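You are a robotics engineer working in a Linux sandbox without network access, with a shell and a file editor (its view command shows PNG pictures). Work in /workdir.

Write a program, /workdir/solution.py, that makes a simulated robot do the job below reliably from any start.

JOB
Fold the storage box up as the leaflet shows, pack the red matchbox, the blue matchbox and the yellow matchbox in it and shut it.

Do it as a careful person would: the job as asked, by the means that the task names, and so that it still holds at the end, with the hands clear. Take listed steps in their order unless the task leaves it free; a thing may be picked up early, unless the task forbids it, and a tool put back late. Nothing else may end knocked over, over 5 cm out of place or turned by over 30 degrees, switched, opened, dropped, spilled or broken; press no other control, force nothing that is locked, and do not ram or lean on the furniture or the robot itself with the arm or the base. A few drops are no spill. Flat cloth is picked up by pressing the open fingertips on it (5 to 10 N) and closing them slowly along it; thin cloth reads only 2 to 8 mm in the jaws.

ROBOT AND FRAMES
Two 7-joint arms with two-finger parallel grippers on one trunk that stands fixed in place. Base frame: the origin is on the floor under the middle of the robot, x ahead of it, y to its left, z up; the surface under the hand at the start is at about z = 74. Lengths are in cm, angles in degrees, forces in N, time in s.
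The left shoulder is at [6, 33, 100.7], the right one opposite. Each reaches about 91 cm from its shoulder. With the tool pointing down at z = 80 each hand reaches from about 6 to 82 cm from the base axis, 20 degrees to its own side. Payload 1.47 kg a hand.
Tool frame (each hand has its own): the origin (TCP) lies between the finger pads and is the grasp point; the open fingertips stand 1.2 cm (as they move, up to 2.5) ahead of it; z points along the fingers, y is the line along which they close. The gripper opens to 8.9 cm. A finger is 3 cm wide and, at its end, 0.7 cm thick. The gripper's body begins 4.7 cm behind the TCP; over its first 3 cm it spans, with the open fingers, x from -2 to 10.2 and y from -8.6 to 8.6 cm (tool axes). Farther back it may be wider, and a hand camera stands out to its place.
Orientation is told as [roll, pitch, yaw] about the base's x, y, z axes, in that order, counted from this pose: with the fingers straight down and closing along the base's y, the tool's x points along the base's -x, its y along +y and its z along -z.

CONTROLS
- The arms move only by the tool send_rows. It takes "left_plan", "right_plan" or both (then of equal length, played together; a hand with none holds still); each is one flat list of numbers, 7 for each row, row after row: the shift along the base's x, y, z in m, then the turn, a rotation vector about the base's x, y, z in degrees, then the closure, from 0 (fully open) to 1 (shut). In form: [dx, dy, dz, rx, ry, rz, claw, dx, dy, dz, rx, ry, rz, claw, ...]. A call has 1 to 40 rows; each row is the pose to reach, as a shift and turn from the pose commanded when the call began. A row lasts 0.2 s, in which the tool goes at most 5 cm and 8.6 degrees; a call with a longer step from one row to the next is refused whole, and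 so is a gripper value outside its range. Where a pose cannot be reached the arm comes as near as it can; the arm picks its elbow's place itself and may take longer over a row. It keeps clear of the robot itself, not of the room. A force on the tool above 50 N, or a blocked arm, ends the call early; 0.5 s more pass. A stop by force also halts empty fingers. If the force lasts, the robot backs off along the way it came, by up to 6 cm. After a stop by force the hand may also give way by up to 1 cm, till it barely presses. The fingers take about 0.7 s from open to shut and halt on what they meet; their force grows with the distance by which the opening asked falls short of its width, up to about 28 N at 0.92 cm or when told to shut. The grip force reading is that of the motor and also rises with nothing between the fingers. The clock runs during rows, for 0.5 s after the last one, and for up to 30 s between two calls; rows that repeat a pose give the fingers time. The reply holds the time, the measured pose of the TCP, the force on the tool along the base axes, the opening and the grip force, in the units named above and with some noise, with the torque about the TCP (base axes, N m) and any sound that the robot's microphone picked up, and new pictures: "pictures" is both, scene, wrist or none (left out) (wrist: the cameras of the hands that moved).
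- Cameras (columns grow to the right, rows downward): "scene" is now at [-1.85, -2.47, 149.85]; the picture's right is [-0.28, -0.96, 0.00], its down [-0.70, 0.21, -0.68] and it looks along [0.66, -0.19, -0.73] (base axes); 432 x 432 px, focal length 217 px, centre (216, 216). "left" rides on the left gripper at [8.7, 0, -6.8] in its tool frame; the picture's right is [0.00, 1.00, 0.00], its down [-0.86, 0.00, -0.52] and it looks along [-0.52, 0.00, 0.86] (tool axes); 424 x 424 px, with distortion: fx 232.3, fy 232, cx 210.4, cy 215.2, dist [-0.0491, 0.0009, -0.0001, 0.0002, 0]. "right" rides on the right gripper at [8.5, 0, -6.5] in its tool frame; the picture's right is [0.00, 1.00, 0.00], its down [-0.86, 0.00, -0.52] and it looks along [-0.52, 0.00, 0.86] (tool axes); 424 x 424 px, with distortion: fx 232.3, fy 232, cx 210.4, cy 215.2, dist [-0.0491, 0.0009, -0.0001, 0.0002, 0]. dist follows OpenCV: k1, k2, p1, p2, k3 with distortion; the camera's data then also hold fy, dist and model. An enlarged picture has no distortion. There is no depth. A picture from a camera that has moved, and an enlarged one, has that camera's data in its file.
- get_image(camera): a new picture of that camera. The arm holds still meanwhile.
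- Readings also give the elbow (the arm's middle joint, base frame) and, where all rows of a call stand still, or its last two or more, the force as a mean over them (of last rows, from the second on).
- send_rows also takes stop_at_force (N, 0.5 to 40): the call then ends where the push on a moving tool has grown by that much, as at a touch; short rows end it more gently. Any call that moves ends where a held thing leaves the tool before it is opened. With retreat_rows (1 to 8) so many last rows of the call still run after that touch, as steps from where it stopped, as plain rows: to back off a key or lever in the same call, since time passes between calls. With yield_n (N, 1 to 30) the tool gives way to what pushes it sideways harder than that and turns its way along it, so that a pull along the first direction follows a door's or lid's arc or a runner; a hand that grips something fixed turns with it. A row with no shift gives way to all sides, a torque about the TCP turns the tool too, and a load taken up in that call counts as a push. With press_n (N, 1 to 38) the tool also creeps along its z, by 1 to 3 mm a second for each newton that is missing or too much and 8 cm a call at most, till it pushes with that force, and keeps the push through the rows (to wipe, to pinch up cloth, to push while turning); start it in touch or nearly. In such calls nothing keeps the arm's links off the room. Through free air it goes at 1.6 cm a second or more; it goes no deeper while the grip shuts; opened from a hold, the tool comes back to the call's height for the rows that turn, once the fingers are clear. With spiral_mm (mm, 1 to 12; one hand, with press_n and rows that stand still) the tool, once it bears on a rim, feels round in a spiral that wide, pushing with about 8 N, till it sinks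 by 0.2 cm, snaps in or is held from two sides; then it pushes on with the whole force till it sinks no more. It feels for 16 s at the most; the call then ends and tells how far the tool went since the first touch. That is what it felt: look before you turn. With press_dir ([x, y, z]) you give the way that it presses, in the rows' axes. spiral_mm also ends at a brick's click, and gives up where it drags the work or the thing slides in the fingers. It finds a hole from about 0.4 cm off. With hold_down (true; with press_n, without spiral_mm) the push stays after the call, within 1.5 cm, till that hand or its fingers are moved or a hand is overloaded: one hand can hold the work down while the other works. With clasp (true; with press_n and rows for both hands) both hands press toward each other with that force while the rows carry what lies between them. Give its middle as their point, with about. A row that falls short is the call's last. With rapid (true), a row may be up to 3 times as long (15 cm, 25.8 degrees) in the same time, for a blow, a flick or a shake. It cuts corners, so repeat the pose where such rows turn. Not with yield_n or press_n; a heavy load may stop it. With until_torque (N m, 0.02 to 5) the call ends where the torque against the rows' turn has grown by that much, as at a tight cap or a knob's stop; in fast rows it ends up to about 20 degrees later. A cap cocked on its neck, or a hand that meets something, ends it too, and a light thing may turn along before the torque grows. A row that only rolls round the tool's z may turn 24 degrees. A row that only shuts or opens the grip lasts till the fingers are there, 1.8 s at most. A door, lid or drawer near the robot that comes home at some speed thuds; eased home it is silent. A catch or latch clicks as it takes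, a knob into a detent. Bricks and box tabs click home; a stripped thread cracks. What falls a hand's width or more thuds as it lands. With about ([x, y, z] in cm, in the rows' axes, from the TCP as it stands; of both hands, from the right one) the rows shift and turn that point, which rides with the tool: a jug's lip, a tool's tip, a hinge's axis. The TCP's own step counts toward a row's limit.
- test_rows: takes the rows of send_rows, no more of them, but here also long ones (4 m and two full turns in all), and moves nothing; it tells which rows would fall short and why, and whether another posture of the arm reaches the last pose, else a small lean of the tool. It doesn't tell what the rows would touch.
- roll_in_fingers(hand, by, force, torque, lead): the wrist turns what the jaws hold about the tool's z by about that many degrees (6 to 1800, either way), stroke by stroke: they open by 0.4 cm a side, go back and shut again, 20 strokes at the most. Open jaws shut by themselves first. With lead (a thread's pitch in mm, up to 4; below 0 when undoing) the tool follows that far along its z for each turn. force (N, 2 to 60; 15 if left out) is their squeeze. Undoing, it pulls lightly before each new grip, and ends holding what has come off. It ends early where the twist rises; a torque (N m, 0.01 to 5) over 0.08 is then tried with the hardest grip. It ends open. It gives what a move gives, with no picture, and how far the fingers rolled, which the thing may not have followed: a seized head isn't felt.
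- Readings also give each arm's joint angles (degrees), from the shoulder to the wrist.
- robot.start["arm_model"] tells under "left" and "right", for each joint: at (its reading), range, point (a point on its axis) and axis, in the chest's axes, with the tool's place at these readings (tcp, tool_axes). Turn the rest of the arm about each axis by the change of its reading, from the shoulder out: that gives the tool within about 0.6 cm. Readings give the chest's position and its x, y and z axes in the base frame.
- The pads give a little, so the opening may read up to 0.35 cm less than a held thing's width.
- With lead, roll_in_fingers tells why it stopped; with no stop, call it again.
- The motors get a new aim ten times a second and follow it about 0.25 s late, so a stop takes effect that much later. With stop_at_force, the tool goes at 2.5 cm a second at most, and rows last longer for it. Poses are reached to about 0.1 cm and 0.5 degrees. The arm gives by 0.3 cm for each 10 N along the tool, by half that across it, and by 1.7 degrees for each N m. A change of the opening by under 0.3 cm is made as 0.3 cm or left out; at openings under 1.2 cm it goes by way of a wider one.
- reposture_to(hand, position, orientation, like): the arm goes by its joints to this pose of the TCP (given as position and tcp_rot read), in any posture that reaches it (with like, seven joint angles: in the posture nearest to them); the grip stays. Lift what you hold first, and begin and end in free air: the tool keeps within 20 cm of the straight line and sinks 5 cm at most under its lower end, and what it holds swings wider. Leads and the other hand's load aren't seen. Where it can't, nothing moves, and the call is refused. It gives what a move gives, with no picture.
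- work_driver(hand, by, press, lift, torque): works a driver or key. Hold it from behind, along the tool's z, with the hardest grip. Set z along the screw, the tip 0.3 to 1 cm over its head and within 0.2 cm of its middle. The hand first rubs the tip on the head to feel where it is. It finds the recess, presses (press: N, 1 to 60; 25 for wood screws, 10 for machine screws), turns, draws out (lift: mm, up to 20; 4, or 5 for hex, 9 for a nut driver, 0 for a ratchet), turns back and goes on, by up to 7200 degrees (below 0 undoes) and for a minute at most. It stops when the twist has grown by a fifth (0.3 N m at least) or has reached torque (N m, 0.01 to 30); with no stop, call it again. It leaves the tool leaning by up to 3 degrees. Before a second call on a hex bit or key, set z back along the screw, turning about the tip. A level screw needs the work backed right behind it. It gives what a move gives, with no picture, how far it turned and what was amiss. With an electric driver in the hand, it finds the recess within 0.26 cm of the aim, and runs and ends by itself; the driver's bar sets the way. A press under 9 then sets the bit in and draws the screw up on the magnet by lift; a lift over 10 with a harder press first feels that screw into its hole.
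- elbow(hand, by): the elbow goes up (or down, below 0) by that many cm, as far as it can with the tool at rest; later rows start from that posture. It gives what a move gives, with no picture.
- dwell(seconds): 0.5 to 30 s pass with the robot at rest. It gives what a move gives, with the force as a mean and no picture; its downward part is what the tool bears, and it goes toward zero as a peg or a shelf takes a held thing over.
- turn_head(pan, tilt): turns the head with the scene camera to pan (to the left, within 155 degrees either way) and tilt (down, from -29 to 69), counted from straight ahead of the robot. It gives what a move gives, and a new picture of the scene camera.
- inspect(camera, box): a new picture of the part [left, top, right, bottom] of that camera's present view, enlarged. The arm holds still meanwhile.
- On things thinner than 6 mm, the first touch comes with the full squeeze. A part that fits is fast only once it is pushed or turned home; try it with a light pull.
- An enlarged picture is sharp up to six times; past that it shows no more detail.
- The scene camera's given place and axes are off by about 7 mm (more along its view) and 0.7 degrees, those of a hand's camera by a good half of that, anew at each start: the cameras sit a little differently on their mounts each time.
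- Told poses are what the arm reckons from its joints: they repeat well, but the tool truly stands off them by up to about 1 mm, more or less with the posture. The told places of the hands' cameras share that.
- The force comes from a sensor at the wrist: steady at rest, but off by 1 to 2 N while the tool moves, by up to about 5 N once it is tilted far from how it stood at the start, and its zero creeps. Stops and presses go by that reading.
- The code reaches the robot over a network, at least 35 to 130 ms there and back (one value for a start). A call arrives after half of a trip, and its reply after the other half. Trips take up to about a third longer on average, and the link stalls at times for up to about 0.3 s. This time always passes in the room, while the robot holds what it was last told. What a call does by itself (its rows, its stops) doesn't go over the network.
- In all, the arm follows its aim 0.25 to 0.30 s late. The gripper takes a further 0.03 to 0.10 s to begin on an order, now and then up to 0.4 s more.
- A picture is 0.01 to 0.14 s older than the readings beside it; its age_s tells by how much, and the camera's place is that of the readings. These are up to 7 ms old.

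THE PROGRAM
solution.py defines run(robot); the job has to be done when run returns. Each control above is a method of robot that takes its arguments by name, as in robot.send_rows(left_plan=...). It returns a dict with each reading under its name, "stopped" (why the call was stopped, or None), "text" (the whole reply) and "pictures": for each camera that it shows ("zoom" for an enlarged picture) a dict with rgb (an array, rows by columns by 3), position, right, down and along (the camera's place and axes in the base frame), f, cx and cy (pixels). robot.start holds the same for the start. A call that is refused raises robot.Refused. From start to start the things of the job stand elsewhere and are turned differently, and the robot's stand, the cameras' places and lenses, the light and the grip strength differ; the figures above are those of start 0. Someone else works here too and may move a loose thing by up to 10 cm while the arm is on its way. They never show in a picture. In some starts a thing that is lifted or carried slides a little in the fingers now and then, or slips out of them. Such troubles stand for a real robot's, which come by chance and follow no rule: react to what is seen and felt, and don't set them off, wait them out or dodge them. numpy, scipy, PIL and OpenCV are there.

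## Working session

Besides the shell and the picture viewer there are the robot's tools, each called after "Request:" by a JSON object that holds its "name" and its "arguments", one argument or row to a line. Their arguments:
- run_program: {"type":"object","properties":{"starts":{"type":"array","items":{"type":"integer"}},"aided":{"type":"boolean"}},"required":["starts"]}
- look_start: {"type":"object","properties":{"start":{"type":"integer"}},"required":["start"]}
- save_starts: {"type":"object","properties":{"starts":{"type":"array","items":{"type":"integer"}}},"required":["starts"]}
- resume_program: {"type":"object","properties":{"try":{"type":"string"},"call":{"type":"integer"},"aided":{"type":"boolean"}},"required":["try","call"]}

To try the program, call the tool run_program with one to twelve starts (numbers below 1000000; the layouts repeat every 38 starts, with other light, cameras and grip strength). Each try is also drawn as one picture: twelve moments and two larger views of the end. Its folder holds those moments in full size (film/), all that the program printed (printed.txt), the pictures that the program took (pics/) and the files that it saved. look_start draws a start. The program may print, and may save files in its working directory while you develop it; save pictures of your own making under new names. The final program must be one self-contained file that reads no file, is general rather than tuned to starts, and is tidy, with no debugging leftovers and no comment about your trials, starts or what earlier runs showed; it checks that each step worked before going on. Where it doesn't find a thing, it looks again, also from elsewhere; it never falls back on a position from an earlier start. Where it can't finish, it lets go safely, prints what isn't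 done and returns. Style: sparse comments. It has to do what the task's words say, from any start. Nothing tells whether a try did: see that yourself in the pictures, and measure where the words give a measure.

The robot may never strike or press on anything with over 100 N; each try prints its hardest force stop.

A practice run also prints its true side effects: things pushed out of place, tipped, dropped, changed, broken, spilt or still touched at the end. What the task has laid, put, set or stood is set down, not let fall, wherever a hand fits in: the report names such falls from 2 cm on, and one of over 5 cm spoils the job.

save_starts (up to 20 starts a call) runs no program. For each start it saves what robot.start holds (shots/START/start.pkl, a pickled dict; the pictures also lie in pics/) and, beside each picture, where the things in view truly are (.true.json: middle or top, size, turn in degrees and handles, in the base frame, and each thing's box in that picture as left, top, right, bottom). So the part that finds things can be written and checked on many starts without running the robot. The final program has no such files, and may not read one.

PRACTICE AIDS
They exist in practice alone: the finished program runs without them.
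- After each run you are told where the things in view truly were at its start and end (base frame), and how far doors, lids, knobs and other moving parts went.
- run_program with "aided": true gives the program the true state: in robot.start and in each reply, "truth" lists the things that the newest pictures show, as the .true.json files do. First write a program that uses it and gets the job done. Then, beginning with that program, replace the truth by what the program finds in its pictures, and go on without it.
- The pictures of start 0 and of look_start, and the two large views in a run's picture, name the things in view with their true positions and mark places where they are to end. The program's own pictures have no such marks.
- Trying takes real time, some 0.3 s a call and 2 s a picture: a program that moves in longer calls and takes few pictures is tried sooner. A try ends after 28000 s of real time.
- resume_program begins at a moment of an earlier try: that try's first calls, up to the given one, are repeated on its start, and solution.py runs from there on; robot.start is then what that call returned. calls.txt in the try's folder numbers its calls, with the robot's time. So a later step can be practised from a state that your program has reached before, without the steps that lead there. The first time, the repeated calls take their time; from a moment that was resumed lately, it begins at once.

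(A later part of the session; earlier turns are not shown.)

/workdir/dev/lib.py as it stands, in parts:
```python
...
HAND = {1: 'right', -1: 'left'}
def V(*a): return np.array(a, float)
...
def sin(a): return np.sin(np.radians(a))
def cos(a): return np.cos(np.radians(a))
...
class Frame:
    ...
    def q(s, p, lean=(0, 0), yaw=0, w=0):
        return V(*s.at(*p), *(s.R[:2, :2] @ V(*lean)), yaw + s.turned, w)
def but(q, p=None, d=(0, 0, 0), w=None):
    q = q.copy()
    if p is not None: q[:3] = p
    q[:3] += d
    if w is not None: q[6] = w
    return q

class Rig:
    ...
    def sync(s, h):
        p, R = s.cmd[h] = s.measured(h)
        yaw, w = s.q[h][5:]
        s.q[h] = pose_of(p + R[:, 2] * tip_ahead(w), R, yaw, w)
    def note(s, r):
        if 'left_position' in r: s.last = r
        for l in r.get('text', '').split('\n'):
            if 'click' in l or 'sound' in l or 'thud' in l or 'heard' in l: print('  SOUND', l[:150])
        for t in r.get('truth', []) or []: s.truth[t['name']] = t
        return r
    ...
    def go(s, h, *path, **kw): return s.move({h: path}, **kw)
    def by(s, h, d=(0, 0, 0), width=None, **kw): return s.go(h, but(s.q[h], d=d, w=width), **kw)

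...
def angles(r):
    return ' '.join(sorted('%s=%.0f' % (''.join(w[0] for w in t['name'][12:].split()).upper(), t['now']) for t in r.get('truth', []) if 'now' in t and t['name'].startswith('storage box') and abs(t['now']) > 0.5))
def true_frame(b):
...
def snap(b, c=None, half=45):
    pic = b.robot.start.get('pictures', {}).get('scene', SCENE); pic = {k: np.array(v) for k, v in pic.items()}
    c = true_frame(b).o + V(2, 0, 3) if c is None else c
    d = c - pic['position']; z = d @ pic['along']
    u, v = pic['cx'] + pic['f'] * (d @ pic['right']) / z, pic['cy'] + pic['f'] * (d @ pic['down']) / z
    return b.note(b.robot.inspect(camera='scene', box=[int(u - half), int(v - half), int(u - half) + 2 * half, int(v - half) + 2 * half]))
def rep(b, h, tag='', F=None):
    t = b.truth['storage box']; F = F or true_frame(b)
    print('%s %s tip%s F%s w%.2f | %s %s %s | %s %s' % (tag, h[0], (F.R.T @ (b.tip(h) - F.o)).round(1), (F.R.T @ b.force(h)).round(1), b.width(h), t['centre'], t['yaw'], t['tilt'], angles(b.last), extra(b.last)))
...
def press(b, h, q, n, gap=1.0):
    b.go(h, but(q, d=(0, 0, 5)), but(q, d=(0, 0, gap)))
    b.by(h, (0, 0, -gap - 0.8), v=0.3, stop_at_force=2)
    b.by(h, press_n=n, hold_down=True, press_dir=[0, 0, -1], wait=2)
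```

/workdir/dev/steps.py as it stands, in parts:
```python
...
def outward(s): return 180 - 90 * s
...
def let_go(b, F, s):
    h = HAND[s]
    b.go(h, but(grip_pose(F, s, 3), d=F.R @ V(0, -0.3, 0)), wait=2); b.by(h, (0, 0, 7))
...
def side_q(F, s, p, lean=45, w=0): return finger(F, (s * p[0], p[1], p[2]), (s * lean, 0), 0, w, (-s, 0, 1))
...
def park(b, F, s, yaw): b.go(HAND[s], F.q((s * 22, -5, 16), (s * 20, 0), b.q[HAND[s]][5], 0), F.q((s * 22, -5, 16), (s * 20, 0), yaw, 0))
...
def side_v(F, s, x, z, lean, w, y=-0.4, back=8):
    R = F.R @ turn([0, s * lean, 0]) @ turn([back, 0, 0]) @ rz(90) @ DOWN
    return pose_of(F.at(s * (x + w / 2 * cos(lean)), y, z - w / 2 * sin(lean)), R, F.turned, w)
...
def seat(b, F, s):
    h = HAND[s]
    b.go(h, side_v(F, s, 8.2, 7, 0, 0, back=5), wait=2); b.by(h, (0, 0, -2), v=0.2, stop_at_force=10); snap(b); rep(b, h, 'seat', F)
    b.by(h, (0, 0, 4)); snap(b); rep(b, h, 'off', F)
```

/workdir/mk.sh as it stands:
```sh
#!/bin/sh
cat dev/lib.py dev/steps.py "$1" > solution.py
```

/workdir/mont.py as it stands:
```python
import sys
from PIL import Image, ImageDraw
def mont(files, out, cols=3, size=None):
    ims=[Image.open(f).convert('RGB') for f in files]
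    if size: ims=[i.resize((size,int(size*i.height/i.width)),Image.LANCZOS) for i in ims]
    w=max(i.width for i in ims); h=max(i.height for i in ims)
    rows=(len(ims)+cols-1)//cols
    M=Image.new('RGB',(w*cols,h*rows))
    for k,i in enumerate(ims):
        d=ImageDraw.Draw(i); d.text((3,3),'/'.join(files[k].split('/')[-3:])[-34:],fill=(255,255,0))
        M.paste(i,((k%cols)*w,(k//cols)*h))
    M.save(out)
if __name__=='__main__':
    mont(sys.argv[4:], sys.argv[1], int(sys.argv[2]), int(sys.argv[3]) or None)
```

Request:
{"name": "resume_program", "arguments": {
  "try": "029_start0",
  "call": 123,
  "aided": true
}}

```text
start 0: the program ran to its end; ended at 276 s after 53 calls; force stops 0; side effects: keepsake front is still touched; picture: runs/030_start0/film.png
truly, at the start (base frame, cm): storage box middle [48.3, -33.9, 74.1], turned -85.0 degrees; red matchbox middle [58.5, -11.3, 74.8], turned -7.0 degrees; storage box inside top [48.7, -33.9, 74.2], turned -85.0 degrees; blue matchbox middle [66.4, -51.8, 74.8], turned -1.0 degrees; yellow matchbox middle [74.0, -3.6, 74.8], turned -108.0 degrees; short paste brush middle [59.4, 1.5, 83.6], turned -90.0 degrees; yellow little drawer middle [51.0, 10.5, 79.2], turned 0.0 degrees; glue pot middle [58.5, 1.5, 77.3], turned -90.0 degrees; red little drawer middle [64.5, 10.0, 79.2], turned -86.0 degrees; storage box right wall top middle [49.5, -48.1, 74.1], turned to 0.0 degrees (shut 90.0, open 0.0); storage box right front ear middle [41.4, -45.2, 74.1], turned to -0.0 degrees (shut 90.0, open 0.0); storage box right inner wall middle [49.8, -51.0, 74.1], turned to 0.0 degrees (shut 90.0, open 0.0); storage box right outer wall middle [49.3, -45.2, 74.1], turned to -0.0 degrees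 (shut 90.0, open 0.0); storage box right back ear middle [57.1, -43.9, 74.1], turned to 0.0 degrees (shut 90.0, open 0.0); storage box front wall middle [40.3, -34.6, 74.1], turned to 0.0 degrees (shut 90.0, open 0.0); storage box left inner wall middle [46.9, -16.9, 74.1], turned to 0.0 degrees (shut 90.0, open 0.0)
truly, at the end (base frame, cm): storage box middle [43.0, -26.1, 74.1], turned -93.0 degrees; red matchbox middle [58.5, -11.3, 74.8], turned -7.0 degrees; storage box inside top [43.4, -26.1, 74.2], turned -93.0 degrees; storage box front wall middle [37.6, -25.8, 76.8], turned to 88.2 degrees (shut 90.0, open 0.0); storage box right front ear middle [39.5, -34.3, 76.7], turned to 89.5 degrees (shut 90.0, open 0.0); storage box left wall top middle [43.4, -17.7, 79.6], turned to 73.7 degrees (shut 90.0, open 0.0); storage box right inner wall middle [42.6, -34.2, 76.9], turned to 90.1 degrees (shut 90.0, open 0.0); storage box right wall top middle [42.6, -34.4, 79.5], turned to 89.5 degrees (shut 90.0, open 0.0); storage box right outer wall middle [42.6, -34.7, 76.8], turned to 89.5 degrees (shut 90.0, open 0.0); storage box left inner wall middle [43.4, -18.0, 77.0], turned to 104.2 degrees (shut 90.0, open 0.0); storage box left outer wall middle [43.5, -17.5, 76.8], turned to 89.6 degrees (shut 90.0, open 0.0); storage box left front ear middle [40.3, -17.6, 76.7], turned to 89.5 degrees (shut 90.0, open 0.0); storage box left back ear middle [46.4, -17.9, 76.6], turned to 89.5 degrees (shut 90.0, open 0.0); storage box right back ear middle [45.6, -34.6, 76.6], turned to 89.5 degrees (shut 90.0, open 0.0); storage box lid middle [48.0, -26.3, 84.8], turned to 1.0 degrees (shut 90.0, open 0.0); storage box back wall middle [48.3, -26.3, 76.8], turned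 to 91.2 degrees (shut 90.0, open 0.0)
truly, parts that move: storage box right wall top turns from 90 (shut) to 0 (open) degrees: 0 at the start, 0 to 102.2 on the way, 89.5 at the end; storage box right front ear turns from 90 (shut) to 0 (open) degrees: -0 at the start, -0 to 90 on the way, 89.5 at the end; storage box right inner wall turns from 90 (shut) to 0 (open) degrees: 0 at the start, 0 to 107.7 on the way, 90.1 at the end; storage box right outer wall turns from 90 (shut) to 0 (open) degrees: -0 at the start, -0 to 90.4 on the way, 89.5 at the end; storage box right back ear turns from 90 (shut) to 0 (open) degrees: 0 at the start, 0 to 90 on the way, 89.5 at the end; storage box front wall turns from 90 (shut) to 0 (open) degrees: 0 at the start, 0 to 91.5 on the way, 88.2 at the end; storage box left inner wall turns from 90 (shut) to 0 (open) degrees: 0 at the start, 0 to 105 on the way, 104.2 at the end; storage box left front ear turns from 90 (shut) to 0 (open) degrees: 0.5 at the start, 0.5 to 161.1 on the way, 89.5 at the end
.5 0.2 1.1] w0.00 | [43.1, -26.1, 74.1] -93.0 0 | BW=88 FW=90 LBE=88 LFE=161 LIW=1 LWT=1 RBE=90 RFE=90 RIW=90 ROW=90 RWT=90 
ear off l tip[-16.3  -2.9   7.6] F[ 0.6 -0.4  1. ] w0.00 | [43.1, -26.1, 74.1] -93.0 0 | BW=88 FW=90 LFE=86 LIW=1 LWT=1 RBE=90 RFE=90 RIW=90 ROW=90 RWT=90 
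nudge l tip[-6.6  6.9  4.2] F[-1.   0.4  1.2] w0.00 | [43.1, -26.1, 74.2] -93.0 1 | BW=91 FW=91 L=6 LBE=88 LLW=8 RBE=90 RFE=90 RIW=90 ROW=90 RWT=90 
off l tip[-15.9   8.9   8. ] F[ 0.6 -0.6  1.3] w0.00 | [43.1, -26.1, 74.2] -93.0 1 | BW=91 FW=91 L=1 LBE=88 LFE=86 LIW=1 LLW=1 RBE=90 RFE=90 RIW=90 ROW=90 RWT=90 
level l tip[-17.5   0.    1. ] F[-0.3 -0.5  0.9] w0.00 | [43.1, -26.1, 74.4] -93.0 3 | FW=91 LBE=88 LFE=85 LIW=7 LOW=14 LWT=8 RBE=90 RFE=90 RIW=90 ROW=90 RWT=90 
up l tip[-12.1  -0.3   6.6] F[ 0.3 -0.4  1.5] w4.23 | [43.1, -26.1, 74.3] -93.0 3 | FW=90 LBE=89 LFE=89 LIW=5 LOW=77 LWT=6 RFE=90 RIW=90 ROW=90 RWT=90 
[ 43.1 -26.1  74. ]
110 l tip[-7.5 -0.4  4.3] F[ 0.7 -0.1  2.1] w3.00 | [43.0, -26.1, 74.1] -93.0 1 | FW=89 LBE=90 LFE=90 LIW=8 LOW=90 LWT=94 RFE=90 RIW=90 ROW=90 RWT=90 
130 l tip[-6.9 -0.3  2.8] F[ 0.1 -0.2  2.1] w3.75 | [43.1, -26.1, 74.1] -93.0 0 | FW=88 LBE=90 LFE=90 LIW=22 LOW=90 LWT=104 RFE=90 RIW=90 ROW=90 RWT=90 
145 l tip[-7.2 -0.3  2.1] F[-1.8 -0.1  3.1] w2.91 | [43.1, -26.1, 74.1] -93.0 0 | BW=91 FW=88 LBE=90 LFE=90 LIW=40 LOW=90 LWT=104 RFE=90 RIW=90 ROW=90 RWT=90 
158 l tip[-7.6 -0.3  2. ] F[-2.3  0.5  3.3] w2.21 | [43.0, -26.1, 74.1] -93.0 0 | FW=88 LBE=90 LFE=90 LIW=52 LOW=90 LWT=104 RBE=90 RFE=90 RIW=90 ROW=90 RWT=90 
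170 l tip[-7.9 -0.4  2. ] F[ 0.2  1.6 -0.1] w1.68 | [43.0, -26.1, 74.2] -93.0 1 | FW=89 LBE=90 LFE=89 LIW=64 LOW=89 LWT=100 RBE=90 RFE=90 RIW=90 ROW=90 RWT=90 
180 l tip[-8.3 -0.4  2.2] F[-2.5  0.3  0.9] w0.76 | [43.0, -26.1, 74.2] -93.0 1 | FW=90 LBE=90 LFE=90 LIW=105 LOW=90 LWT=73 RBE=90 RFE=90 RIW=90 ROW=90 RWT=90 
pinch l tip[-8.3 -0.4  2.2] F[-2.7  0.2  2.1] w0.76 | [43.0, -26.1, 74.2] -93.0 1 | FW=89 LBE=90 LFE=90 LIW=105 LOW=90 LWT=73 RBE=90 RFE=90 RIW=90 ROW=90 RWT=90 
open l tip[-8.3 -0.5  8.1] F[ 0.  -0.1 -0.2] w2.52 | [43.0, -26.1, 74.2] -93.0 1 | FW=89 LBE=90 LFE=90 LIW=105 LOW=90 LWT=74 RBE=90 RFE=90 RIW=90 ROW=90 RWT=90 
seat l tip[-7.9 -0.3  5.6] F[-0.8 -1.   9.1] w0.00 | [43.0, -26.1, 74.1] -93.0 0 | FW=88 LBE=90 LFE=90 LIW=104 LOW=90 LWT=74 RFE=90 RIW=90 ROW=90 RWT=90 
off l tip[-8.1 -0.4  9. ] F[-0.1  0.1  0.3] w0.00 | [43.0, -26.1, 74.1] -93.0 0 | FW=88 LBE=90 LFE=90 LIW=104 LOW=90 LWT=74 RFE=90 RIW=90 ROW=90 RWT=90
```

```bash
cd /workdir && cut -c1-190 runs/030_start0/printed.txt | head -8; cut -c1-60 runs/030_start0/calls.txt | sed -n 160,180p | tr '\n' ';'; python3 mont.py tmp/m.png 3 480 $(ls runs/030_start0/pics/*zoom.png | tail -3)
```

```text
  SOUND heard: click, click
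seat r tip[ 8.1 -0.4  5.7] F[-0.2 -0.3  1.8] w0.00 | [43.1, -26.1, 74.1] -93.0 0 | BW=87 FW=88 L=1 LWT=1 RBE=89 RFE=90 RIW=90 RLW=13 ROW=90 RWT=90 heard: click, click stopped in row 9 (right
off r tip[ 8.1 -0.5  9.7] F[-0.1  0.4  0.1] w0.00 | [43.1, -26.2, 74.1] -93.0 0 | BW=87 FW=88 L=1 RBE=89 RFE=90 RIW=90 RLW=13 ROW=90 RWT=90 
pinch r tip[ 3.8 -5.4  2. ] F[0.1 0.1 0.4] w0.20 | [43.0, -26.1, 74.1] -93.0 0 | BW=87 FW=90 L=1 LBE=-7 RBE=89 RFE=90 RIW=90 RLW=13 ROW=90 RWT=90 
ear l tip[-5.7  3.1  1.5] F[ 0.7 -1.   1.1] w0.00 | [43.1, -26.1, 74.1] -93.0 0 | BW=88 FW=90 LBE=166 LLW=-1 LWT=1 RBE=90 RFE=90 RIW=90 ROW=90 RWT=90 
ear off l tip[-16.4   3.1   7.6] F[ 0.8 -0.1  1. ] w0.00 | [43.1, -26.1, 74.1] -93.0 0 | BW=88 FW=90 LBE=88 LIW=1 LLW=-1 LWT=1 RBE=90 RFE=90 RIW=90 ROW=90 RWT=90 
ear l tip[-5.9 -2.9  1.5] F[0.5 0.2 1.1] w0.00 | [43.1, -26.1, 74.1] -93.0 0 | BW=88 FW=90 LBE=88 LFE=161 LIW=1 LWT=1 RBE=90 RFE=90 RIW=90 ROW=90 RWT=90 
ear off l tip[-16.3  -2.9   7.6] F[ 0.6 -0.4  1. ] w0.00 | [43.1, -26.1, 74.1] -93.0 0 | BW=88 FW=90 LFE=86 LIW=1 LWT=1 RBE=90 RFE=90 RIW=90 ROW=90 RWT=90 
160 257.1 s inspect;161 258.3 s send_rows;162 258.3 s inspect;163 259.8 s send_rows;164 259.8 s inspect;165 261.6 s send_rows;166 261.7 s inspect;167 268.3 s send_rows;168 268.3 s inspect;169 270.0 s send_rows;170 271.0 s send_rows;171 271.1 s inspect;172 272.3 s send_rows;173 274.9 s send_rows;174 275.0 s inspect;175 275.9 s send_rows;176 275.9 s inspect;
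```

View /workdir/runs/030_start0/film.png

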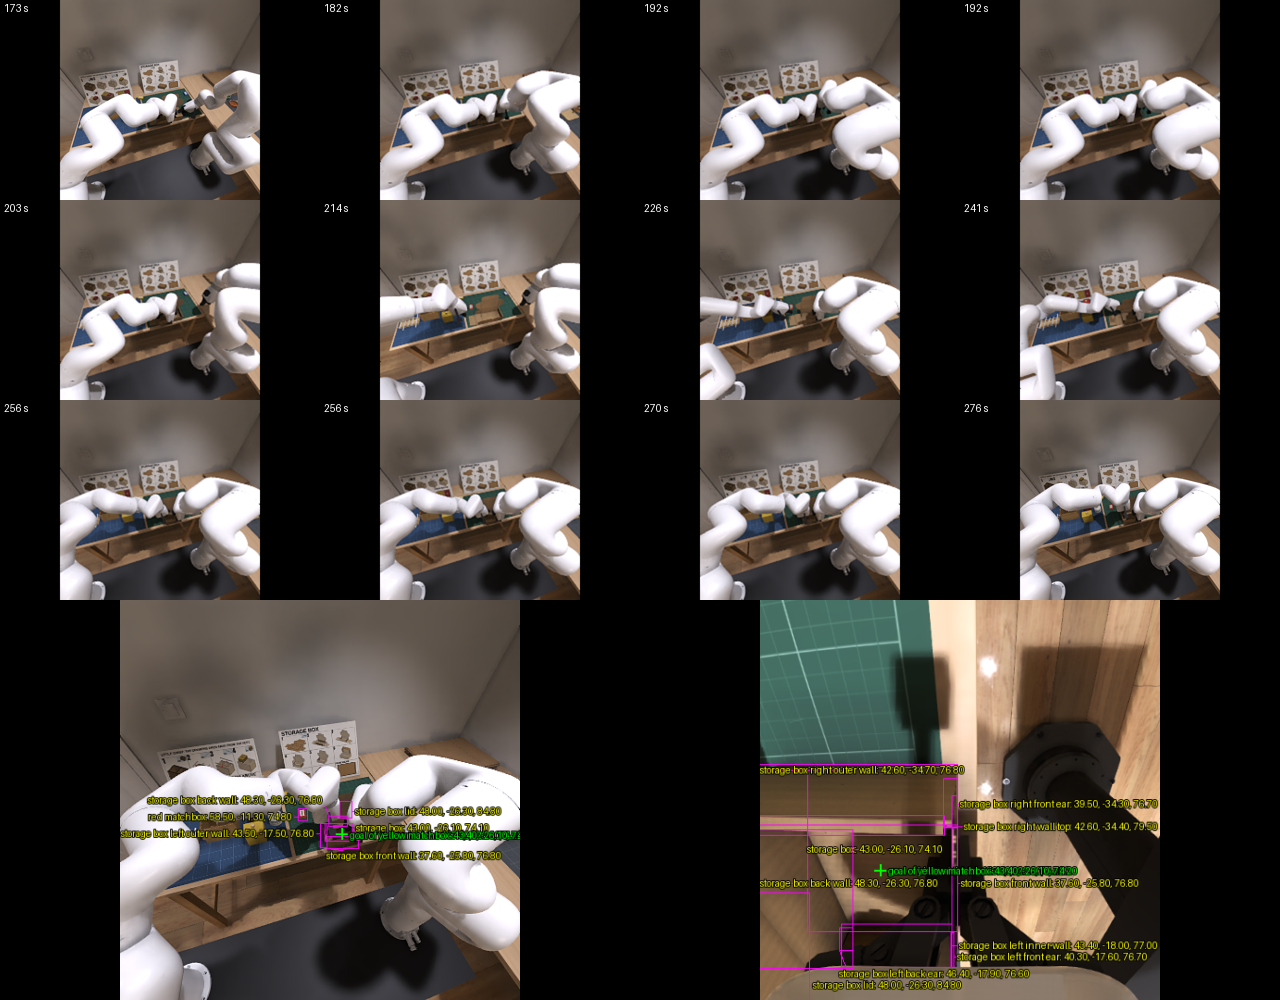

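```bash
cd /workdir && cat >> dev/steps.py <<'EOF'
def squeeze(b, F, s):
    h = HAND[s]
    b.go(h, side_v(F, s, 7.05, 7, 0, 2.5), side_v(F, s, 7.05, 2.2, 0, 2.5), wait=1)
    b.by(h, width=0, wait=4); rep(b, h, 'squeeze', F)
    b.by(h, width=2.5, wait=2); b.by(h, (0, 0, 5)); snap(b); rep(b, h, 'open', F)
def wing(b, F, s, most=160):
    h = HAND[s]
    def at(e, r=2.9): return side_q(F, s, (8.25 + r * cos(e), 5.45 - r * sin(e) + 1.55 * np.clip((90 - e) / 25, -1, 1), 8.9))
    start = side_q(F, s, (11.3, 8.5, 8.9))
    b.go(h, but(start, d=F.R @ V(s * 7, -6, 3)), but(start, d=F.R @ V(s * 7, 0, 0)), start)
    for E in ((0, 25, 50), (70, 90), (115, 140, most)):
        b.go(h, *[at(e) for e in E], v=1.5); snap(b); rep(b, h, E[-1], F)
    b.robot.dwell(seconds=8)
    b.go(h, at(130), at(100), at(80), but(at(80), d=F.R @ V(s * 7, 0, 3))); snap(b); rep(b, h, 'wing off', F)
def hold_side(b, F, s):
    l = 25
    press(b, HAND[s], F.q((s * (8.1 + 1.55 * cos(l)), 0, 5.55 - 1.0 * sin(l)), (s * l, 0), outward(s), 6), 12); rep(b, HAND[s], 'hold', F)
EOF
cat > dev/e20.py <<'EOF'
def run(robot):
    b = Rig(robot); F = Frame(43.0, -26.1, -3)
    b.q['left'][5:] = 0, 0; b.sync('left'); b.q['right'][5:] = 90, 0; b.sync('right')
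    squeeze(b, F, -1); seat(b, F, -1)
    wing(b, F, -1)
    park(b, F, -1, 270); hold_side(b, F, -1)
    let_go(b, F, 1); park(b, F, 1, 0)
    wing(b, F, 1)
EOF
./mk.sh dev/e20.py
```

```text
(no output)
```

Request:
{"name": "resume_program", "arguments": {
  "try": "030_start0",
  "call": 176,
  "aided": true
}}

```text
start 0: the program ran to its end; ended at 344 s after 38 calls; force stops 0; side effects: keepsake left side is still touched; keepsake left roll is still touched; picture: runs/031_start0/film.png
truly, at the start (base frame, cm): storage box middle [48.3, -33.9, 74.1], turned -85.0 degrees; red matchbox middle [58.5, -11.3, 74.8], turned -7.0 degrees; storage box inside top [48.7, -33.9, 74.2], turned -85.0 degrees; blue matchbox middle [66.4, -51.8, 74.8], turned -1.0 degrees; yellow matchbox middle [74.0, -3.6, 74.8], turned -108.0 degrees; short paste brush middle [59.4, 1.5, 83.6], turned -90.0 degrees; yellow little drawer middle [51.0, 10.5, 79.2], turned 0.0 degrees; glue pot middle [58.5, 1.5, 77.3], turned -90.0 degrees; red little drawer middle [64.5, 10.0, 79.2], turned -86.0 degrees; storage box right wall top middle [49.5, -48.1, 74.1], turned to 0.0 degrees (shut 90.0, open 0.0); storage box right front ear middle [41.4, -45.2, 74.1], turned to -0.0 degrees (shut 90.0, open 0.0); storage box right inner wall middle [49.8, -51.0, 74.1], turned to 0.0 degrees (shut 90.0, open 0.0); storage box right outer wall middle [49.3, -45.2, 74.1], turned to -0.0 degrees (shut 90.0, open 0.0); storage box right back ear middle [57.1, -43.9, 74.1], turned to 0.0 degrees (shut 90.0, open 0.0); storage box front wall middle [40.3, -34.6, 74.1], turned to 0.0 degrees (shut 90.0, open 0.0); storage box left inner wall middle [46.9, -16.9, 74.1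], turned to 0.0 degrees (shut 90.0, open 0.0)
truly, at the end (base frame, cm): storage box middle [43.1, -26.1, 74.1], turned -93.0 degrees; storage box inside top [43.5, -26.2, 74.2], turned -93.0 degrees; blue matchbox middle [66.4, -51.8, 74.8], turned -1.0 degrees; yellow matchbox middle [74.0, -3.6, 74.8], turned -108.0 degrees; storage box left wall top middle [43.5, -17.9, 79.5], turned to 88.2 degrees (shut 90.0, open 0.0); storage box left outer wall middle [43.5, -17.6, 76.8], turned to 90.4 degrees (shut 90.0, open 0.0); storage box left inner wall middle [43.5, -18.1, 76.9], turned to 91.0 degrees (shut 90.0, open 0.0); storage box left back ear middle [46.5, -18.0, 76.7], turned to 90.0 degrees (shut 90.0, open 0.0); storage box left front ear middle [40.4, -17.7, 76.7], turned to 90.0 degrees (shut 90.0, open 0.0); storage box left lid wing middle [47.0, -18.6, 85.0], turned to 89.8 degrees (shut 90.0, open 0.0); storage box right lid wing middle [46.2, -34.0, 85.0], turned to 91.0 degrees (shut 90.0, open 0.0); storage box lid middle [48.6, -26.4, 84.7], turned to -1.4 degrees (shut 90.0, open 0.0); storage box back wall middle [48.4, -26.4, 76.8], turned to 89.6 degrees (shut 90.0, open 0.0); storage box front wall middle [37.7, -25.9, 76.8], turned to 89.4 degrees (shut 90.0, open 0.0); storage box right wall top middle [42.6, -34.5, 79.5], turned to 89.3 degrees (shut 90.0, open 0.0); storage box right back ear middle [45.7, -34.6, 76.7], turned to 89.5 degrees (shut 90.0, open 0.0)
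truly, parts that move: storage box right wall top turns from 90 (shut) to 0 (open) degrees: 0 at the start, 0 to 89.9 on the way, 89.3 at the end; storage box right front ear turns from 90 (shut) to 0 (open) degrees: -0 at the start, -0 to 89.5 on the way, 89.5 at the end; storage box right inner wall turns from 90 (shut) to 0 (open) degrees: 0 at the start, 0 to 99.3 on the way, 89.9 at the end; storage box right outer wall turns from 90 (shut) to 0 (open) degrees: -0 at the start, -0 to 89.5 on the way, 89.5 at the end; storage box right back ear turns from 90 (shut) to 0 (open) degrees: 0 at the start, 0 to 89.5 on the way, 89.5 at the end; storage box front wall turns from 90 (shut) to 0 (open) degrees: 0 at the start, 0 to 91.4 on the way, 89.4 at the end; storage box left inner wall turns from 90 (shut) to 0 (open) degrees: 0 at the start, 0 to 107.9 on the way, 91 at the end; storage box right lid wing turns from 90 (shut) to 0 (open) degrees: 12.8 at the start, 12.7 to 155.6 on the way, 91 at the end
squeeze l tip[-8.4 -0.4  2. ] F[-2.4 -0.1  0. ] w0.64 | [43.0, -26.1, 74.1] -93.0 0 | FW=88 LBE=90 LFE=90 LIW=108 LOW=90 LWT=72 RFE=90 RIW=90 ROW=90 RWT=90 
open l tip[-8.4 -0.5  7.1] F[ 0.4 -0.2 -0.4] w2.52 | [43.0, -26.1, 74.1] -93.0 0 | FW=88 LBE=90 LFE=90 LIW=99 LOW=90 LWT=80 RFE=90 RIW=90 ROW=90 RWT=90 
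  SOUND heard: click, click
seat l tip[-8.1 -0.4  5.6] F[-2.5 -2.3  8.8] w0.00 | [43.0, -26.1, 74.1] -93.0 0 | FW=88 LBE=90 LFE=90 LIW=91 LOW=90 LWT=88 RFE=90 RIW=90 ROW=90 RWT=89 heard: click, click
off l tip[-8.2 -0.4  9. ] F[ 0.   0.  -0.1] w0.00 | [43.0, -26.1, 74.2] -93.0 1 | FW=89 LBE=90 LFE=90 LIW=91 LOW=90 LWT=88 RFE=90 RIW=90 ROW=90 RWT=89 
50 l tip[-10.1   4.8   9. ] F[-1.1  1.4  1.5] w0.00 | [43.0, -26.1, 74.4] -93.0 4 | FW=91 LBE=90 LIW=91 LLW=22 LOW=90 LWT=88 RBE=90 RFE=90 RIW=90 ROW=90 RWT=89 
90 l tip[-8.2  2.4  9. ] F[-1.4  1.   0.8] w0.00 | [43.0, -26.1, 74.4] -93.0 4 | FW=91 LBE=90 LIW=91 LLW=90 LOW=90 LWT=88 RBE=90 RFE=90 RIW=90 ROW=90 RWT=89 
160 l tip[-5.5  3.   9. ] F[ 0.2 -1.2  0.6] w0.00 | [43.1, -26.2, 74.1] -93.0 1 | FW=89 L=-5 LBE=90 LIW=91 LLW=152 LOW=90 LWT=88 RBE=90 RFE=90 RIW=90 ROW=90 RWT=89 
wing off l tip[-15.7   3.1  12. ] F[ 0.4 -0.5  1.4] w0.00 | [43.0, -26.1, 74.2] -93.0 1 | BW=89 FW=89 L=-2 LFE=90 LIW=91 LLW=90 LWT=88 RBE=90 RFE=90 RIW=90 ROW=90 RWT=89 
hold l tip[-9.4  0.1  5.2] F[-1.1 -1.8 10.7] w6.08 | [43.0, -26.1, 74.1] -93.0 0 | FW=88 LBE=90 LFE=90 LIW=91 LLW=90 LOW=90 LWT=88 RFE=90 RIW=90 ROW=90 RWT=89 
50 r tip[10.2  4.8  8.9] F[1.5 0.9 0.8] w0.00 | [43.0, -26.1, 74.2] -93.0 0 | LBE=90 LFE=90 LIW=91 LLW=90 LOW=90 LWT=88 RBE=90 RIW=90 RLW=41 ROW=90 RWT=89 
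90 r tip[8.3 2.5 8.9] F[ 0.7  0.7 -0.1] w0.00 | [43.0, -26.1, 74.1] -93.0 0 | LBE=90 LFE=90 LIW=91 LLW=90 LOW=90 LWT=88 RBE=90 RFE=90 RIW=90 RLW=89 ROW=90 RWT=89 
160 r tip[5.5 2.9 8.9] F[ 0.8 -0.7  0.3] w0.00 | [43.0, -26.1, 74.2] -93.0 0 | L=-4 LBE=90 LFE=90 LIW=91 LLW=90 LOW=90 LWT=88 RBE=90 RIW=90 RLW=156 ROW=90 RWT=89 
wing off r tip[15.6  3.2 11.8] F[-0.2  0.3  0.2] w0.00 | [43.1, -26.1, 74.1] -93.0 0 | BW=90 FW=89 L=-1 LBE=90 LFE=90 LIW=91 LLW=90 LOW=90 LWT=88 RBE=90 RLW=91 RWT=89
```

```bash
cd /workdir && cat >> dev/steps.py <<'EOF'
def corner(F, y, z, edge): return side_q(F, 1, (4.5, y - edge * 1.55, z + 0.42))
def on_lid(F, a, r, off=0.1): return corner(F, 5.35 - r * sin(a) + off * cos(a), 5.45 + r * cos(a) + off * sin(a), -1)
def on_tuck(F, a, t, r, off=0.1):
    u = a + t
    return corner(F, 5.35 - 10.4 * sin(a) - r * sin(u) + off * cos(u), 5.45 + 10.4 * cos(a) + r * cos(u) + off * sin(u), 1)
def crease_tuck(b, F):
    h = 'right'
    b.go(h, but(on_lid(F, 0, 13, 1.5), d=F.R @ V(10, 0, 0)), on_lid(F, 0, 13, 1.5))
    for A in ((0, 15, 30), (45, 60), (75, 88)):
        b.go(h, *[on_lid(F, a, 13) for a in A], v=2); snap(b); rep(b, h, A[-1], F)
    for T in ((2, 20, 40), (60, 75), (88,)):
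        b.go(h, *[on_tuck(F, 88, t, 3.2) for t in T], v=1); snap(b); rep(b, h, T[-1], F)
    b.robot.dwell(seconds=8)
    b.go(h, on_tuck(F, 88, 45, 3.2), on_tuck(F, 70, 35, 3.2), on_tuck(F, 45, 35, 3.2), v=2); snap(b); rep(b, h, 'off', F)
EOF
cat > dev/e21.py <<'EOF'
def run(robot):
    b = Rig(robot); F = Frame(43.05, -26.1, -3)
    b.q['left'][5:] = 270, 6; b.sync('left'); b.q['right'][5:] = 0, 0; b.sync('right')
    crease_tuck(b, F)
EOF
./mk.sh dev/e21.py; tail -1 runs/031_start0/calls.txt
```

```text
214 344.2 s inspect
```

Request:
{"name": "resume_program", "arguments": {
  "try": "031_start0",
  "call": 214,
  "aided": true
}}

```text
start 0: the program ran to its end; ended at 368 s after 17 calls; force stops 0; side effects: keepsake left side is still touched; keepsake left roll is still touched; picture: runs/032_start0/film.png
truly, at the start (base frame, cm): storage box middle [48.3, -33.9, 74.1], turned -85.0 degrees; red matchbox middle [58.5, -11.3, 74.8], turned -7.0 degrees; storage box inside top [48.7, -33.9, 74.2], turned -85.0 degrees; blue matchbox middle [66.4, -51.8, 74.8], turned -1.0 degrees; yellow matchbox middle [74.0, -3.6, 74.8], turned -108.0 degrees; short paste brush middle [59.4, 1.5, 83.6], turned -90.0 degrees; yellow little drawer middle [51.0, 10.5, 79.2], turned 0.0 degrees; glue pot middle [58.5, 1.5, 77.3], turned -90.0 degrees; red little drawer middle [64.5, 10.0, 79.2], turned -86.0 degrees; storage box right wall top middle [49.5, -48.1, 74.1], turned to 0.0 degrees (shut 90.0, open 0.0); storage box right front ear middle [41.4, -45.2, 74.1], turned to -0.0 degrees (shut 90.0, open 0.0); storage box right inner wall middle [49.8, -51.0, 74.1], turned to 0.0 degrees (shut 90.0, open 0.0); storage box right outer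 wall middle [49.3, -45.2, 74.1], turned to -0.0 degrees (shut 90.0, open 0.0); storage box right back ear middle [57.1, -43.9, 74.1], turned to 0.0 degrees (shut 90.0, open 0.0); storage box front wall middle [40.3, -34.6, 74.1], turned to 0.0 degrees (shut 90.0, open 0.0); storage box left inner wall middle [46.9, -16.9, 74.1], turned to 0.0 degrees (shut 90.0, open 0.0)
truly, at the end (base frame, cm): storage box middle [44.0, -26.4, 74.1], turned -88.0 degrees; red matchbox middle [58.5, -11.3, 74.8], turned -7.0 degrees; storage box inside top [44.4, -26.3, 74.2], turned -88.0 degrees; blue matchbox middle [66.4, -51.8, 74.8], turned -1.0 degrees; yellow matchbox middle [74.0, -3.6, 74.8], turned -108.0 degrees; storage box left wall top middle [43.7, -18.1, 79.5], turned to 88.2 degrees (shut 90.0, open 0.0); storage box left lid wing middle [43.4, -18.6, 81.0], turned to 89.8 degrees (shut 90.0, open 0.0); storage box left outer wall middle [43.6, -17.8, 76.8], turned to 90.4 degrees (shut 90.0, open 0.0); storage box left inner wall middle [43.7, -18.3, 76.9], turned to 91.0 degrees (shut 90.0, open 0.0); storage box left front ear middle [40.7, -18.1, 76.6], turned to 90.0 degrees (shut 90.0, open 0.0); storage box tuck flap middle [38.3, -26.6, 85.4], turned to 37.5 degrees (shut 90.0, open 0.0); storage box lid middle [45.0, -26.3, 82.5], turned to 53.8 degrees (shut 90.0, open 0.0); storage box right lid wing middle [44.0, -34.1, 81.0], turned to 90.9 degrees (shut 90.0, open 0.0); storage box back wall middle [49.3, -26.2, 76.8], turned to 91.0 degrees (shut 90.0, open 0.0); storage box front wall middle [38.7, -26.6, 76.8], turned to 90.8 degrees (shut 90.0, open 0.0); storage box right wall top middle [44.3, -34.7, 79.5], turned to 89.3 degrees (shut 90.0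, open 0.0)
truly, parts that move: storage box right wall top turns from 90 (shut) to 0 (open) degrees: 0 at the start, 0 to 89.5 on the way, 89.3 at the end; storage box right front ear turns from 90 (shut) to 0 (open) degrees: -0 at the start, -0 to 89.5 on the way, 89.5 at the end; storage box right inner wall turns from 90 (shut) to 0 (open) degrees: 0 at the start, 0 to 90.1 on the way, 89.9 at the end; storage box right outer wall turns from 90 (shut) to 0 (open) degrees: -0 at the start, -0 to 89.5 on the way, 89.5 at the end; storage box right back ear turns from 90 (shut) to 0 (open) degrees: 0 at the start, 0 to 0 on the way, 0 at the end; storage box front wall turns from 90 (shut) to 0 (open) degrees: 0 at the start, 0 to 91.5 on the way, 90.8 at the end; storage box left inner wall turns from 90 (shut) to 0 (open) degrees: 0 at the start, 0 to 107.9 on the way, 91 at the end; storage box left lid wing turns from 90 (shut) to 0 (open) degrees: -0.5 at the start, -0.5 to 151.7 on the way, 89.8 at the end
30 r tip[ 4.5  0.5 17.2] F[-0.8  1.2  0.4] w0.00 | [43.1, -26.1, 74.1] -93.0 0 | BW=91 FW=89 L=28 LBE=90 LFE=90 LIW=91 LLW=90 LOW=90 LWT=88 RLW=91 TF=2 
60 r tip[ 4.5 -4.3 12.4] F[-0.4  0.8  0.7] w0.00 | [43.1, -26.1, 74.1] -93.0 0 | L=58 LBE=90 LFE=90 LIW=91 LLW=90 LOW=90 LWT=88 RFE=90 RIW=90 RLW=91 RWT=89 TF=2 
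88 r tip[ 4.5 -6.2  6.5] F[-0.4  0.1  1.1] w0.00 | [43.1, -26.1, 74.1] -93.0 0 | FW=89 LBE=90 LFE=90 LIW=91 LLW=90 LOW=90 LWT=88 RFE=90 RLW=91 RWT=89 TF=2 
40 r tip[ 4.5 -9.3  4.4] F[ 1.1 -2.1  3.1] w0.00 | [43.1, -26.1, 74.1] -93.0 0 | FW=91 LBE=90 LFE=90 LIW=91 LLW=90 LOW=90 LWT=88 RFE=90 RLW=91 RWT=89 TF=33 
  STOP stopped in row 3 (left hand): the held thing left the tool; the commanded pose is now the measured one
75 r tip[ 4.6 -7.6  3.2] F[ 1.8 -2.   2.7] w0.00 | [43.8, -26.4, 74.1] -89.0 0 | FW=91 LBE=90 LFE=90 LIW=91 LLW=90 LOW=90 LWT=88 RFE=90 RLW=91 RWT=89 TF=56 
88 r tip[ 4.6 -7.1  3.1] F[ 1.7 -5.7  5. ] w0.00 | [44.0, -26.4, 74.1] -88.0 0 | FW=92 LBE=90 LFE=90 LIW=91 LLW=90 LOW=90 LWT=88 RFE=90 RLW=91 RWT=89 TF=62 
off r tip[ 4.5 -6.6 13.9] F[-0.4  0.3  0. ] w0.00 | [44.0, -26.4, 74.1] -88.0 0 | BW=91 FW=91 L=54 LBE=90 LFE=90 LIW=91 LLW=90 LOW=90 LWT=88 RLW=91 TF=38
```

```bash
cd /workdir && python3 - <<'EOF'
s=open('dev/steps.py').read()
s=s.replace("def corner(F, y, z, edge): return side_q(F, 1, (4.5, y - edge * 1.55, z + 0.42))","def corner(F, y, z, edge): return side_q(F, 1, (3, y - edge * 1.55, z + 0.38), 40)")
s=s[:s.index("def crease_tuck")]+'''def shut(b, F):
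    h = 'right'
    b.go(h, but(on_lid(F, 0, 13, 1.5), d=F.R @ V(10, 0, 0)), on_lid(F, 0, 13, 1.5))
    b.go(h, *[on_lid(F, a, 13) for a in range(0, 91, 11)], v=3); snap(b); rep(b, h, 88, F)
    for a, t in ((88, 2), (88, 35), (85, 55), (78, 70), (68, 85), (60, 98), (57, 112), (63, 112), (68, 110)):
        b.go(h, on_tuck(F, a, t, 3.2), v=1); snap(b); rep(b, h, (a, t), F)
    b.by(h, F.R @ V(0, -2.5, 0.5)); snap(b); rep(b, h, 'off', F)
    b.by(h, (0, 0, 6))
    b.go(h, on_lid(F, 62, 9.5, 0.3), on_lid(F, 75, 9.5), on_lid(F, 84, 9.5), v=1.5); snap(b); rep(b, h, 84, F)
    b.by(h, (0, 0, -1.6), v=0.3, stop_at_force=12); snap(b); rep(b, h, 'down', F)
    b.by(h, (0, 0, 8)); snap(b); rep(b, h, 'off', F)
'''
open('dev/steps.py','w').write(s)
EOF
cat > dev/e22.py <<'EOF'
def run(robot):
    b = Rig(robot); F = Frame(43.05, -26.1, -3)
    b.q['left'][5:] = 270, 6; b.sync('left'); b.q['right'][5:] = 0, 0; b.sync('right')
    shut(b, F)
    b.by('left', (0, 5, 10)); robot.dwell(seconds=20); snap(b); print(angles(b.note(robot.get_image(camera='left'))))
EOF
./mk.sh dev/e22.py
```

```text
(no output)
```

Request:
{"name": "resume_program", "arguments": {
  "try": "031_start0",
  "call": 214,
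  "aided": true
}}

```text
start 0: the program ran to its end; ended at 389 s after 35 calls; force stops 0; side effects: none; picture: runs/033_start0/film.png
truly, at the start (base frame, cm): storage box middle [48.3, -33.9, 74.1], turned -85.0 degrees; red matchbox middle [58.5, -11.3, 74.8], turned -7.0 degrees; storage box inside top [48.7, -33.9, 74.2], turned -85.0 degrees; blue matchbox middle [66.4, -51.8, 74.8], turned -1.0 degrees; yellow matchbox middle [74.0, -3.6, 74.8], turned -108.0 degrees; short paste brush middle [59.4, 1.5, 83.6], turned -90.0 degrees; yellow little drawer middle [51.0, 10.5, 79.2], turned 0.0 degrees; glue pot middle [58.5, 1.5, 77.3], turned -90.0 degrees; red little drawer middle [64.5, 10.0, 79.2], turned -86.0 degrees; storage box right wall top middle [49.5, -48.1, 74.1], turned to 0.0 degrees (shut 90.0, open 0.0); storage box right front ear middle [41.4, -45.2, 74.1], turned to -0.0 degrees (shut 90.0, open 0.0); storage box right inner wall middle [49.8, -51.0, 74.1], turned to 0.0 degrees (shut 90.0, open 0.0); storage box right outer wall middle [49.3, -45.2, 74.1], turned to -0.0 degrees (shut 90.0, open 0.0); storage box right back ear middle [57.1, -43.9, 74.1], turned to 0.0 degrees (shut 90.0, open 0.0); storage box front wall middle [40.3, -34.6, 74.1], turned to 0.0 degrees (shut 90.0, open 0.0); storage box left inner wall middle [46.9, -16.9, 74.1], turned to 0.0 degrees (shut 90.0, open 0.0)
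truly, at the end (base frame, cm): storage box middle [43.2, -26.2, 74.1], turned -93.0 degrees; red matchbox middle [58.5, -11.3, 74.8], turned -7.0 degrees; storage box inside top [43.6, -26.2, 74.2], turned -93.0 degrees; blue matchbox middle [66.4, -51.8, 74.8], turned -1.0 degrees; yellow matchbox middle [74.0, -3.6, 74.8], turned -108.0 degrees; storage box tuck flap middle [37.7, -25.9, 86.5], turned to 11.3 degrees (shut 90.0, open 0.0); storage box lid middle [44.2, -26.2, 82.5], turned to 53.9 degrees (shut 90.0, open 0.0); storage box right lid wing middle [42.5, -33.9, 81.0], turned to 91.0 degrees (shut 90.0, open 0.0); storage box right wall top middle [42.8, -34.5, 79.5], turned to 89.3 degrees (shut 90.0, open 0.0); storage box left lid wing middle [43.2, -18.4, 81.0], turned to 89.8 degrees (shut 90.0, open 0.0); storage box left wall top middle [43.5, -17.8, 79.5], turned to 88.2 degrees (shut 90.0, open 0.0); storage box right inner wall middle [42.8, -34.2, 76.9], turned to 90.0 degrees (shut 90.0, open 0.0); storage box right front ear middle [39.8, -34.4, 76.6], turned to 89.5 degrees (shut 90.0, open 0.0); storage box right outer wall middle [42.8, -34.8, 76.8], turned to 89.5 degrees (shut 90.0, open 0.0); storage box front wall middle [37.9, -25.9, 76.8], turned to 90.8 degrees (shut 90.0, open 0.0); storage box left outer wall middle [43.6, -17.6, 76.8], turned to 89.5 degrees (shut 90.0, open 0.0)
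truly, parts that move: storage box right wall top turns from 90 (shut) to 0 (open) degrees: 0 at the start, 0 to 89.3 on the way, 89.3 at the end; storage box right front ear turns from 90 (shut) to 0 (open) degrees: -0 at the start, -0 to 89.5 on the way, 89.5 at the end; storage box right inner wall turns from 90 (shut) to 0 (open) degrees: 0 at the start, 0 to 90 on the way, 90 at the end; storage box right outer wall turns from 90 (shut) to 0 (open) degrees: -0 at the start, -0 to 89.5 on the way, 89.5 at the end; storage box right back ear turns from 90 (shut) to 0 (open) degrees: 0 at the start, 0 to 89.5 on the way, 89.5 at the end; storage box front wall turns from 90 (shut) to 0 (open) degrees: 0 at the start, 0 to 91.4 on the way, 90.8 at the end; storage box left inner wall turns from 90 (shut) to 0 (open) degrees: 0 at the start, 0 to 91 on the way, 91 at the end; storage box left wall top turns from 90 (shut) to 0 (open) degrees: 88.2 at the start, 88.2 to 88.2 on the way, 88.2 at the end
7] w0.00 | [43.1, -26.1, 74.1] -93.0 0 | FW=89 L=86 LBE=90 LFE=90 LIW=91 LLW=90 LOW=90 LWT=88 RFE=90 RLW=91 RWT=89 TF=2 
(88, 2) r tip[ 3.  -9.8  6.3] F[0.1 0.3 0.7] w0.00 | [43.1, -26.1, 74.1] -93.0 0 | FW=89 L=86 LBE=90 LFE=90 LIW=91 LLW=90 LOW=90 LWT=88 RFE=90 RLW=91 RWT=89 TF=2 
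(88, 35) r tip[ 2.9 -9.3  4.6] F[ 1.  -1.2  4.1] w0.00 | [43.1, -26.1, 74.1] -93.0 0 | FW=90 L=88 LBE=90 LFE=90 LIW=91 LLW=90 LOW=90 LWT=88 RFE=90 RLW=91 RWT=89 TF=29 
(85, 55) r tip[ 2.9 -8.8  4.3] F[ 0.5 -3.2  2.4] w0.00 | [43.1, -26.2, 74.1] -93.0 0 | FW=91 L=88 LBE=90 LFE=90 LIW=91 LLW=90 LOW=90 LWT=88 RFE=90 RLW=91 RWT=89 TF=38 
(78, 70) r tip[ 2.9 -8.1  5.3] F[-0.5 -1.3  1.4] w0.00 | [43.2, -26.2, 74.1] -93.0 0 | FW=91 L=88 LBE=90 LFE=90 LIW=91 LLW=90 LOW=90 LWT=88 RFE=90 RLW=91 RWT=89 TF=24 
(68, 85) r tip[ 3.  -7.4  7. ] F[-0.   0.3  0.8] w0.00 | [43.2, -26.2, 74.1] -93.0 0 | FW=91 L=82 LBE=90 LFE=90 LIW=91 LLW=90 LOW=90 LWT=88 RFE=90 RLW=91 RWT=89 TF=17 
(60, 98) r tip[ 2.9 -6.5  8.1] F[-0.4 -0.   0.4] w0.00 | [43.2, -26.2, 74.1] -93.0 0 | FW=91 L=77 LBE=90 LFE=90 LIW=91 LLW=90 LOW=90 LWT=88 RFE=90 RLW=91 RWT=89 TF=16 
(57, 112) r tip[ 2.9 -5.6  8.4] F[-0.4  0.1  0.8] w0.00 | [43.2, -26.2, 74.1] -93.0 0 | FW=91 L=75 LBE=90 LFE=90 LIW=91 LLW=90 LOW=90 LWT=88 RFE=90 RLW=91 RWT=89 TF=16 
(63, 112) r tip[ 3.  -5.8  7.4] F[-0.   0.6  0.5] w0.00 | [43.2, -26.2, 74.1] -93.0 0 | FW=91 L=81 LBE=90 LFE=90 LIW=91 LLW=90 LOW=90 LWT=88 RFE=90 RLW=91 RWT=89 TF=16 
(68, 110) r tip[ 2.9 -6.   6.6] F[-0.2  0.5  0.5] w0.00 | [43.2, -26.2, 74.1] -93.0 0 | FW=91 L=85 LBE=90 LFE=90 LIW=91 LLW=90 LOW=90 LWT=88 RFE=90 RLW=91 RWT=89 TF=16 
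off r tip[ 3.  -8.5  7.1] F[-0.   0.1  0.5] w0.00 | [43.2, -26.2, 74.1] -93.0 0 | FW=91 L=81 LBE=90 LFE=90 LIW=91 LLW=90 LOW=90 LWT=88 RFE=90 RLW=91 RWT=89 TF=16 
84 r tip[ 3.  -2.5  6.9] F[-0.   0.6  0.8] w0.00 | [43.2, -26.2, 74.1] -93.0 0 | L=83 LBE=90 LFE=90 LIW=91 LLW=90 LOW=90 LWT=88 RFE=90 RIW=90 RLW=91 RWT=89 TF=16 
down r tip[ 3.  -2.5  6. ] F[0.5 0.  2.9] w0.00 | [43.2, -26.2, 74.1] -93.0 0 | L=89 LBE=90 LFE=90 LIW=91 LLW=90 LOW=90 LWT=88 RFE=90 RIW=90 RLW=91 ROW=90 RWT=89 stopped in row 6 (right hand): touch
off r tip[ 2.9 -2.5 13.8] F[-0.3  0.2  0.3] w0.00 | [43.2, -26.2, 74.1] -93.0 0 | BW=91 FW=91 L=54 LBE=90 LFE=90 LIW=91 LLW=90 LOW=90 LWT=88 RLW=91 RWT=89 TF=11 
  STOP stopped in row 3 (left hand): the held thing left the tool; the commanded pose is now the measured one
BW=91 FW=91 L=54 LLW=90 LOW=90 LWT=88 RIW=90 RLW=91 ROW=90 RWT=89 TF=11
```

```bash
cd /workdir && python3 - <<'EOF'
s=open('dev/steps.py').read()
s=s[:s.index("def shut")]+'''def shut(b, F):
    h = 'right'
    b.go(h, but(on_lid(F, 0, 13, 1.5), d=F.R @ V(10, 0, 0)), on_lid(F, 0, 13, 1.5))
    b.go(h, *[on_lid(F, a, 13) for a in range(0, 91, 11)], v=3); snap(b); rep(b, h, 88, F)
    for P in (((89, 2, 4.2), (89, 20, 4.2), (88, 40, 4.2)), ((87, 54, 4.2), (85.5, 64, 4.1)), ((84, 70, 4.0),), ((78, 76, 3.8),), ((70, 86, 3.7),), ((60, 100, 3.6), (50, 114, 3.5)), ((58, 113, 3.5), (67, 111, 3.5))):
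        b.go(h, *[on_tuck(F, *p) for p in P], v=1); snap(b); rep(b, h, P[-1], F)
    b.by(h, F.R @ V(0, -2.5, 0.5)); snap(b); rep(b, h, 'off', F)
    b.by(h, (0, 0, 6))
    b.go(h, on_lid(F, 55, 9.5, 0.3), on_lid(F, 65, 9.5), on_lid(F, 75, 9.5), on_lid(F, 84, 9.5), v=1.5); snap(b); rep(b, h, 84, F)
    b.by(h, (0, 0, -1.6), v=0.3, stop_at_force=12); snap(b); rep(b, h, 'down', F)
    b.by(h, (0, 0, 8)); snap(b); rep(b, h, 'off', F)
'''
open('dev/steps.py','w').write(s)
s=open('dev/lib.py').read()
s=s.replace("""if 'now' in t and t['name'].startswith('storage box') and abs(t['now']) > 0.5))""","""if 'now' in t and t['name'].startswith('storage box') and abs(t['now']) > 0.5 and (abs(t['now'] - 90) > 2.5 or t['name'].endswith(('lid', 'flap', 'back wall')))))""")
open('dev/lib.py','w').write(s)
EOF
./mk.sh dev/e22.py
```

```text
(no output)
```

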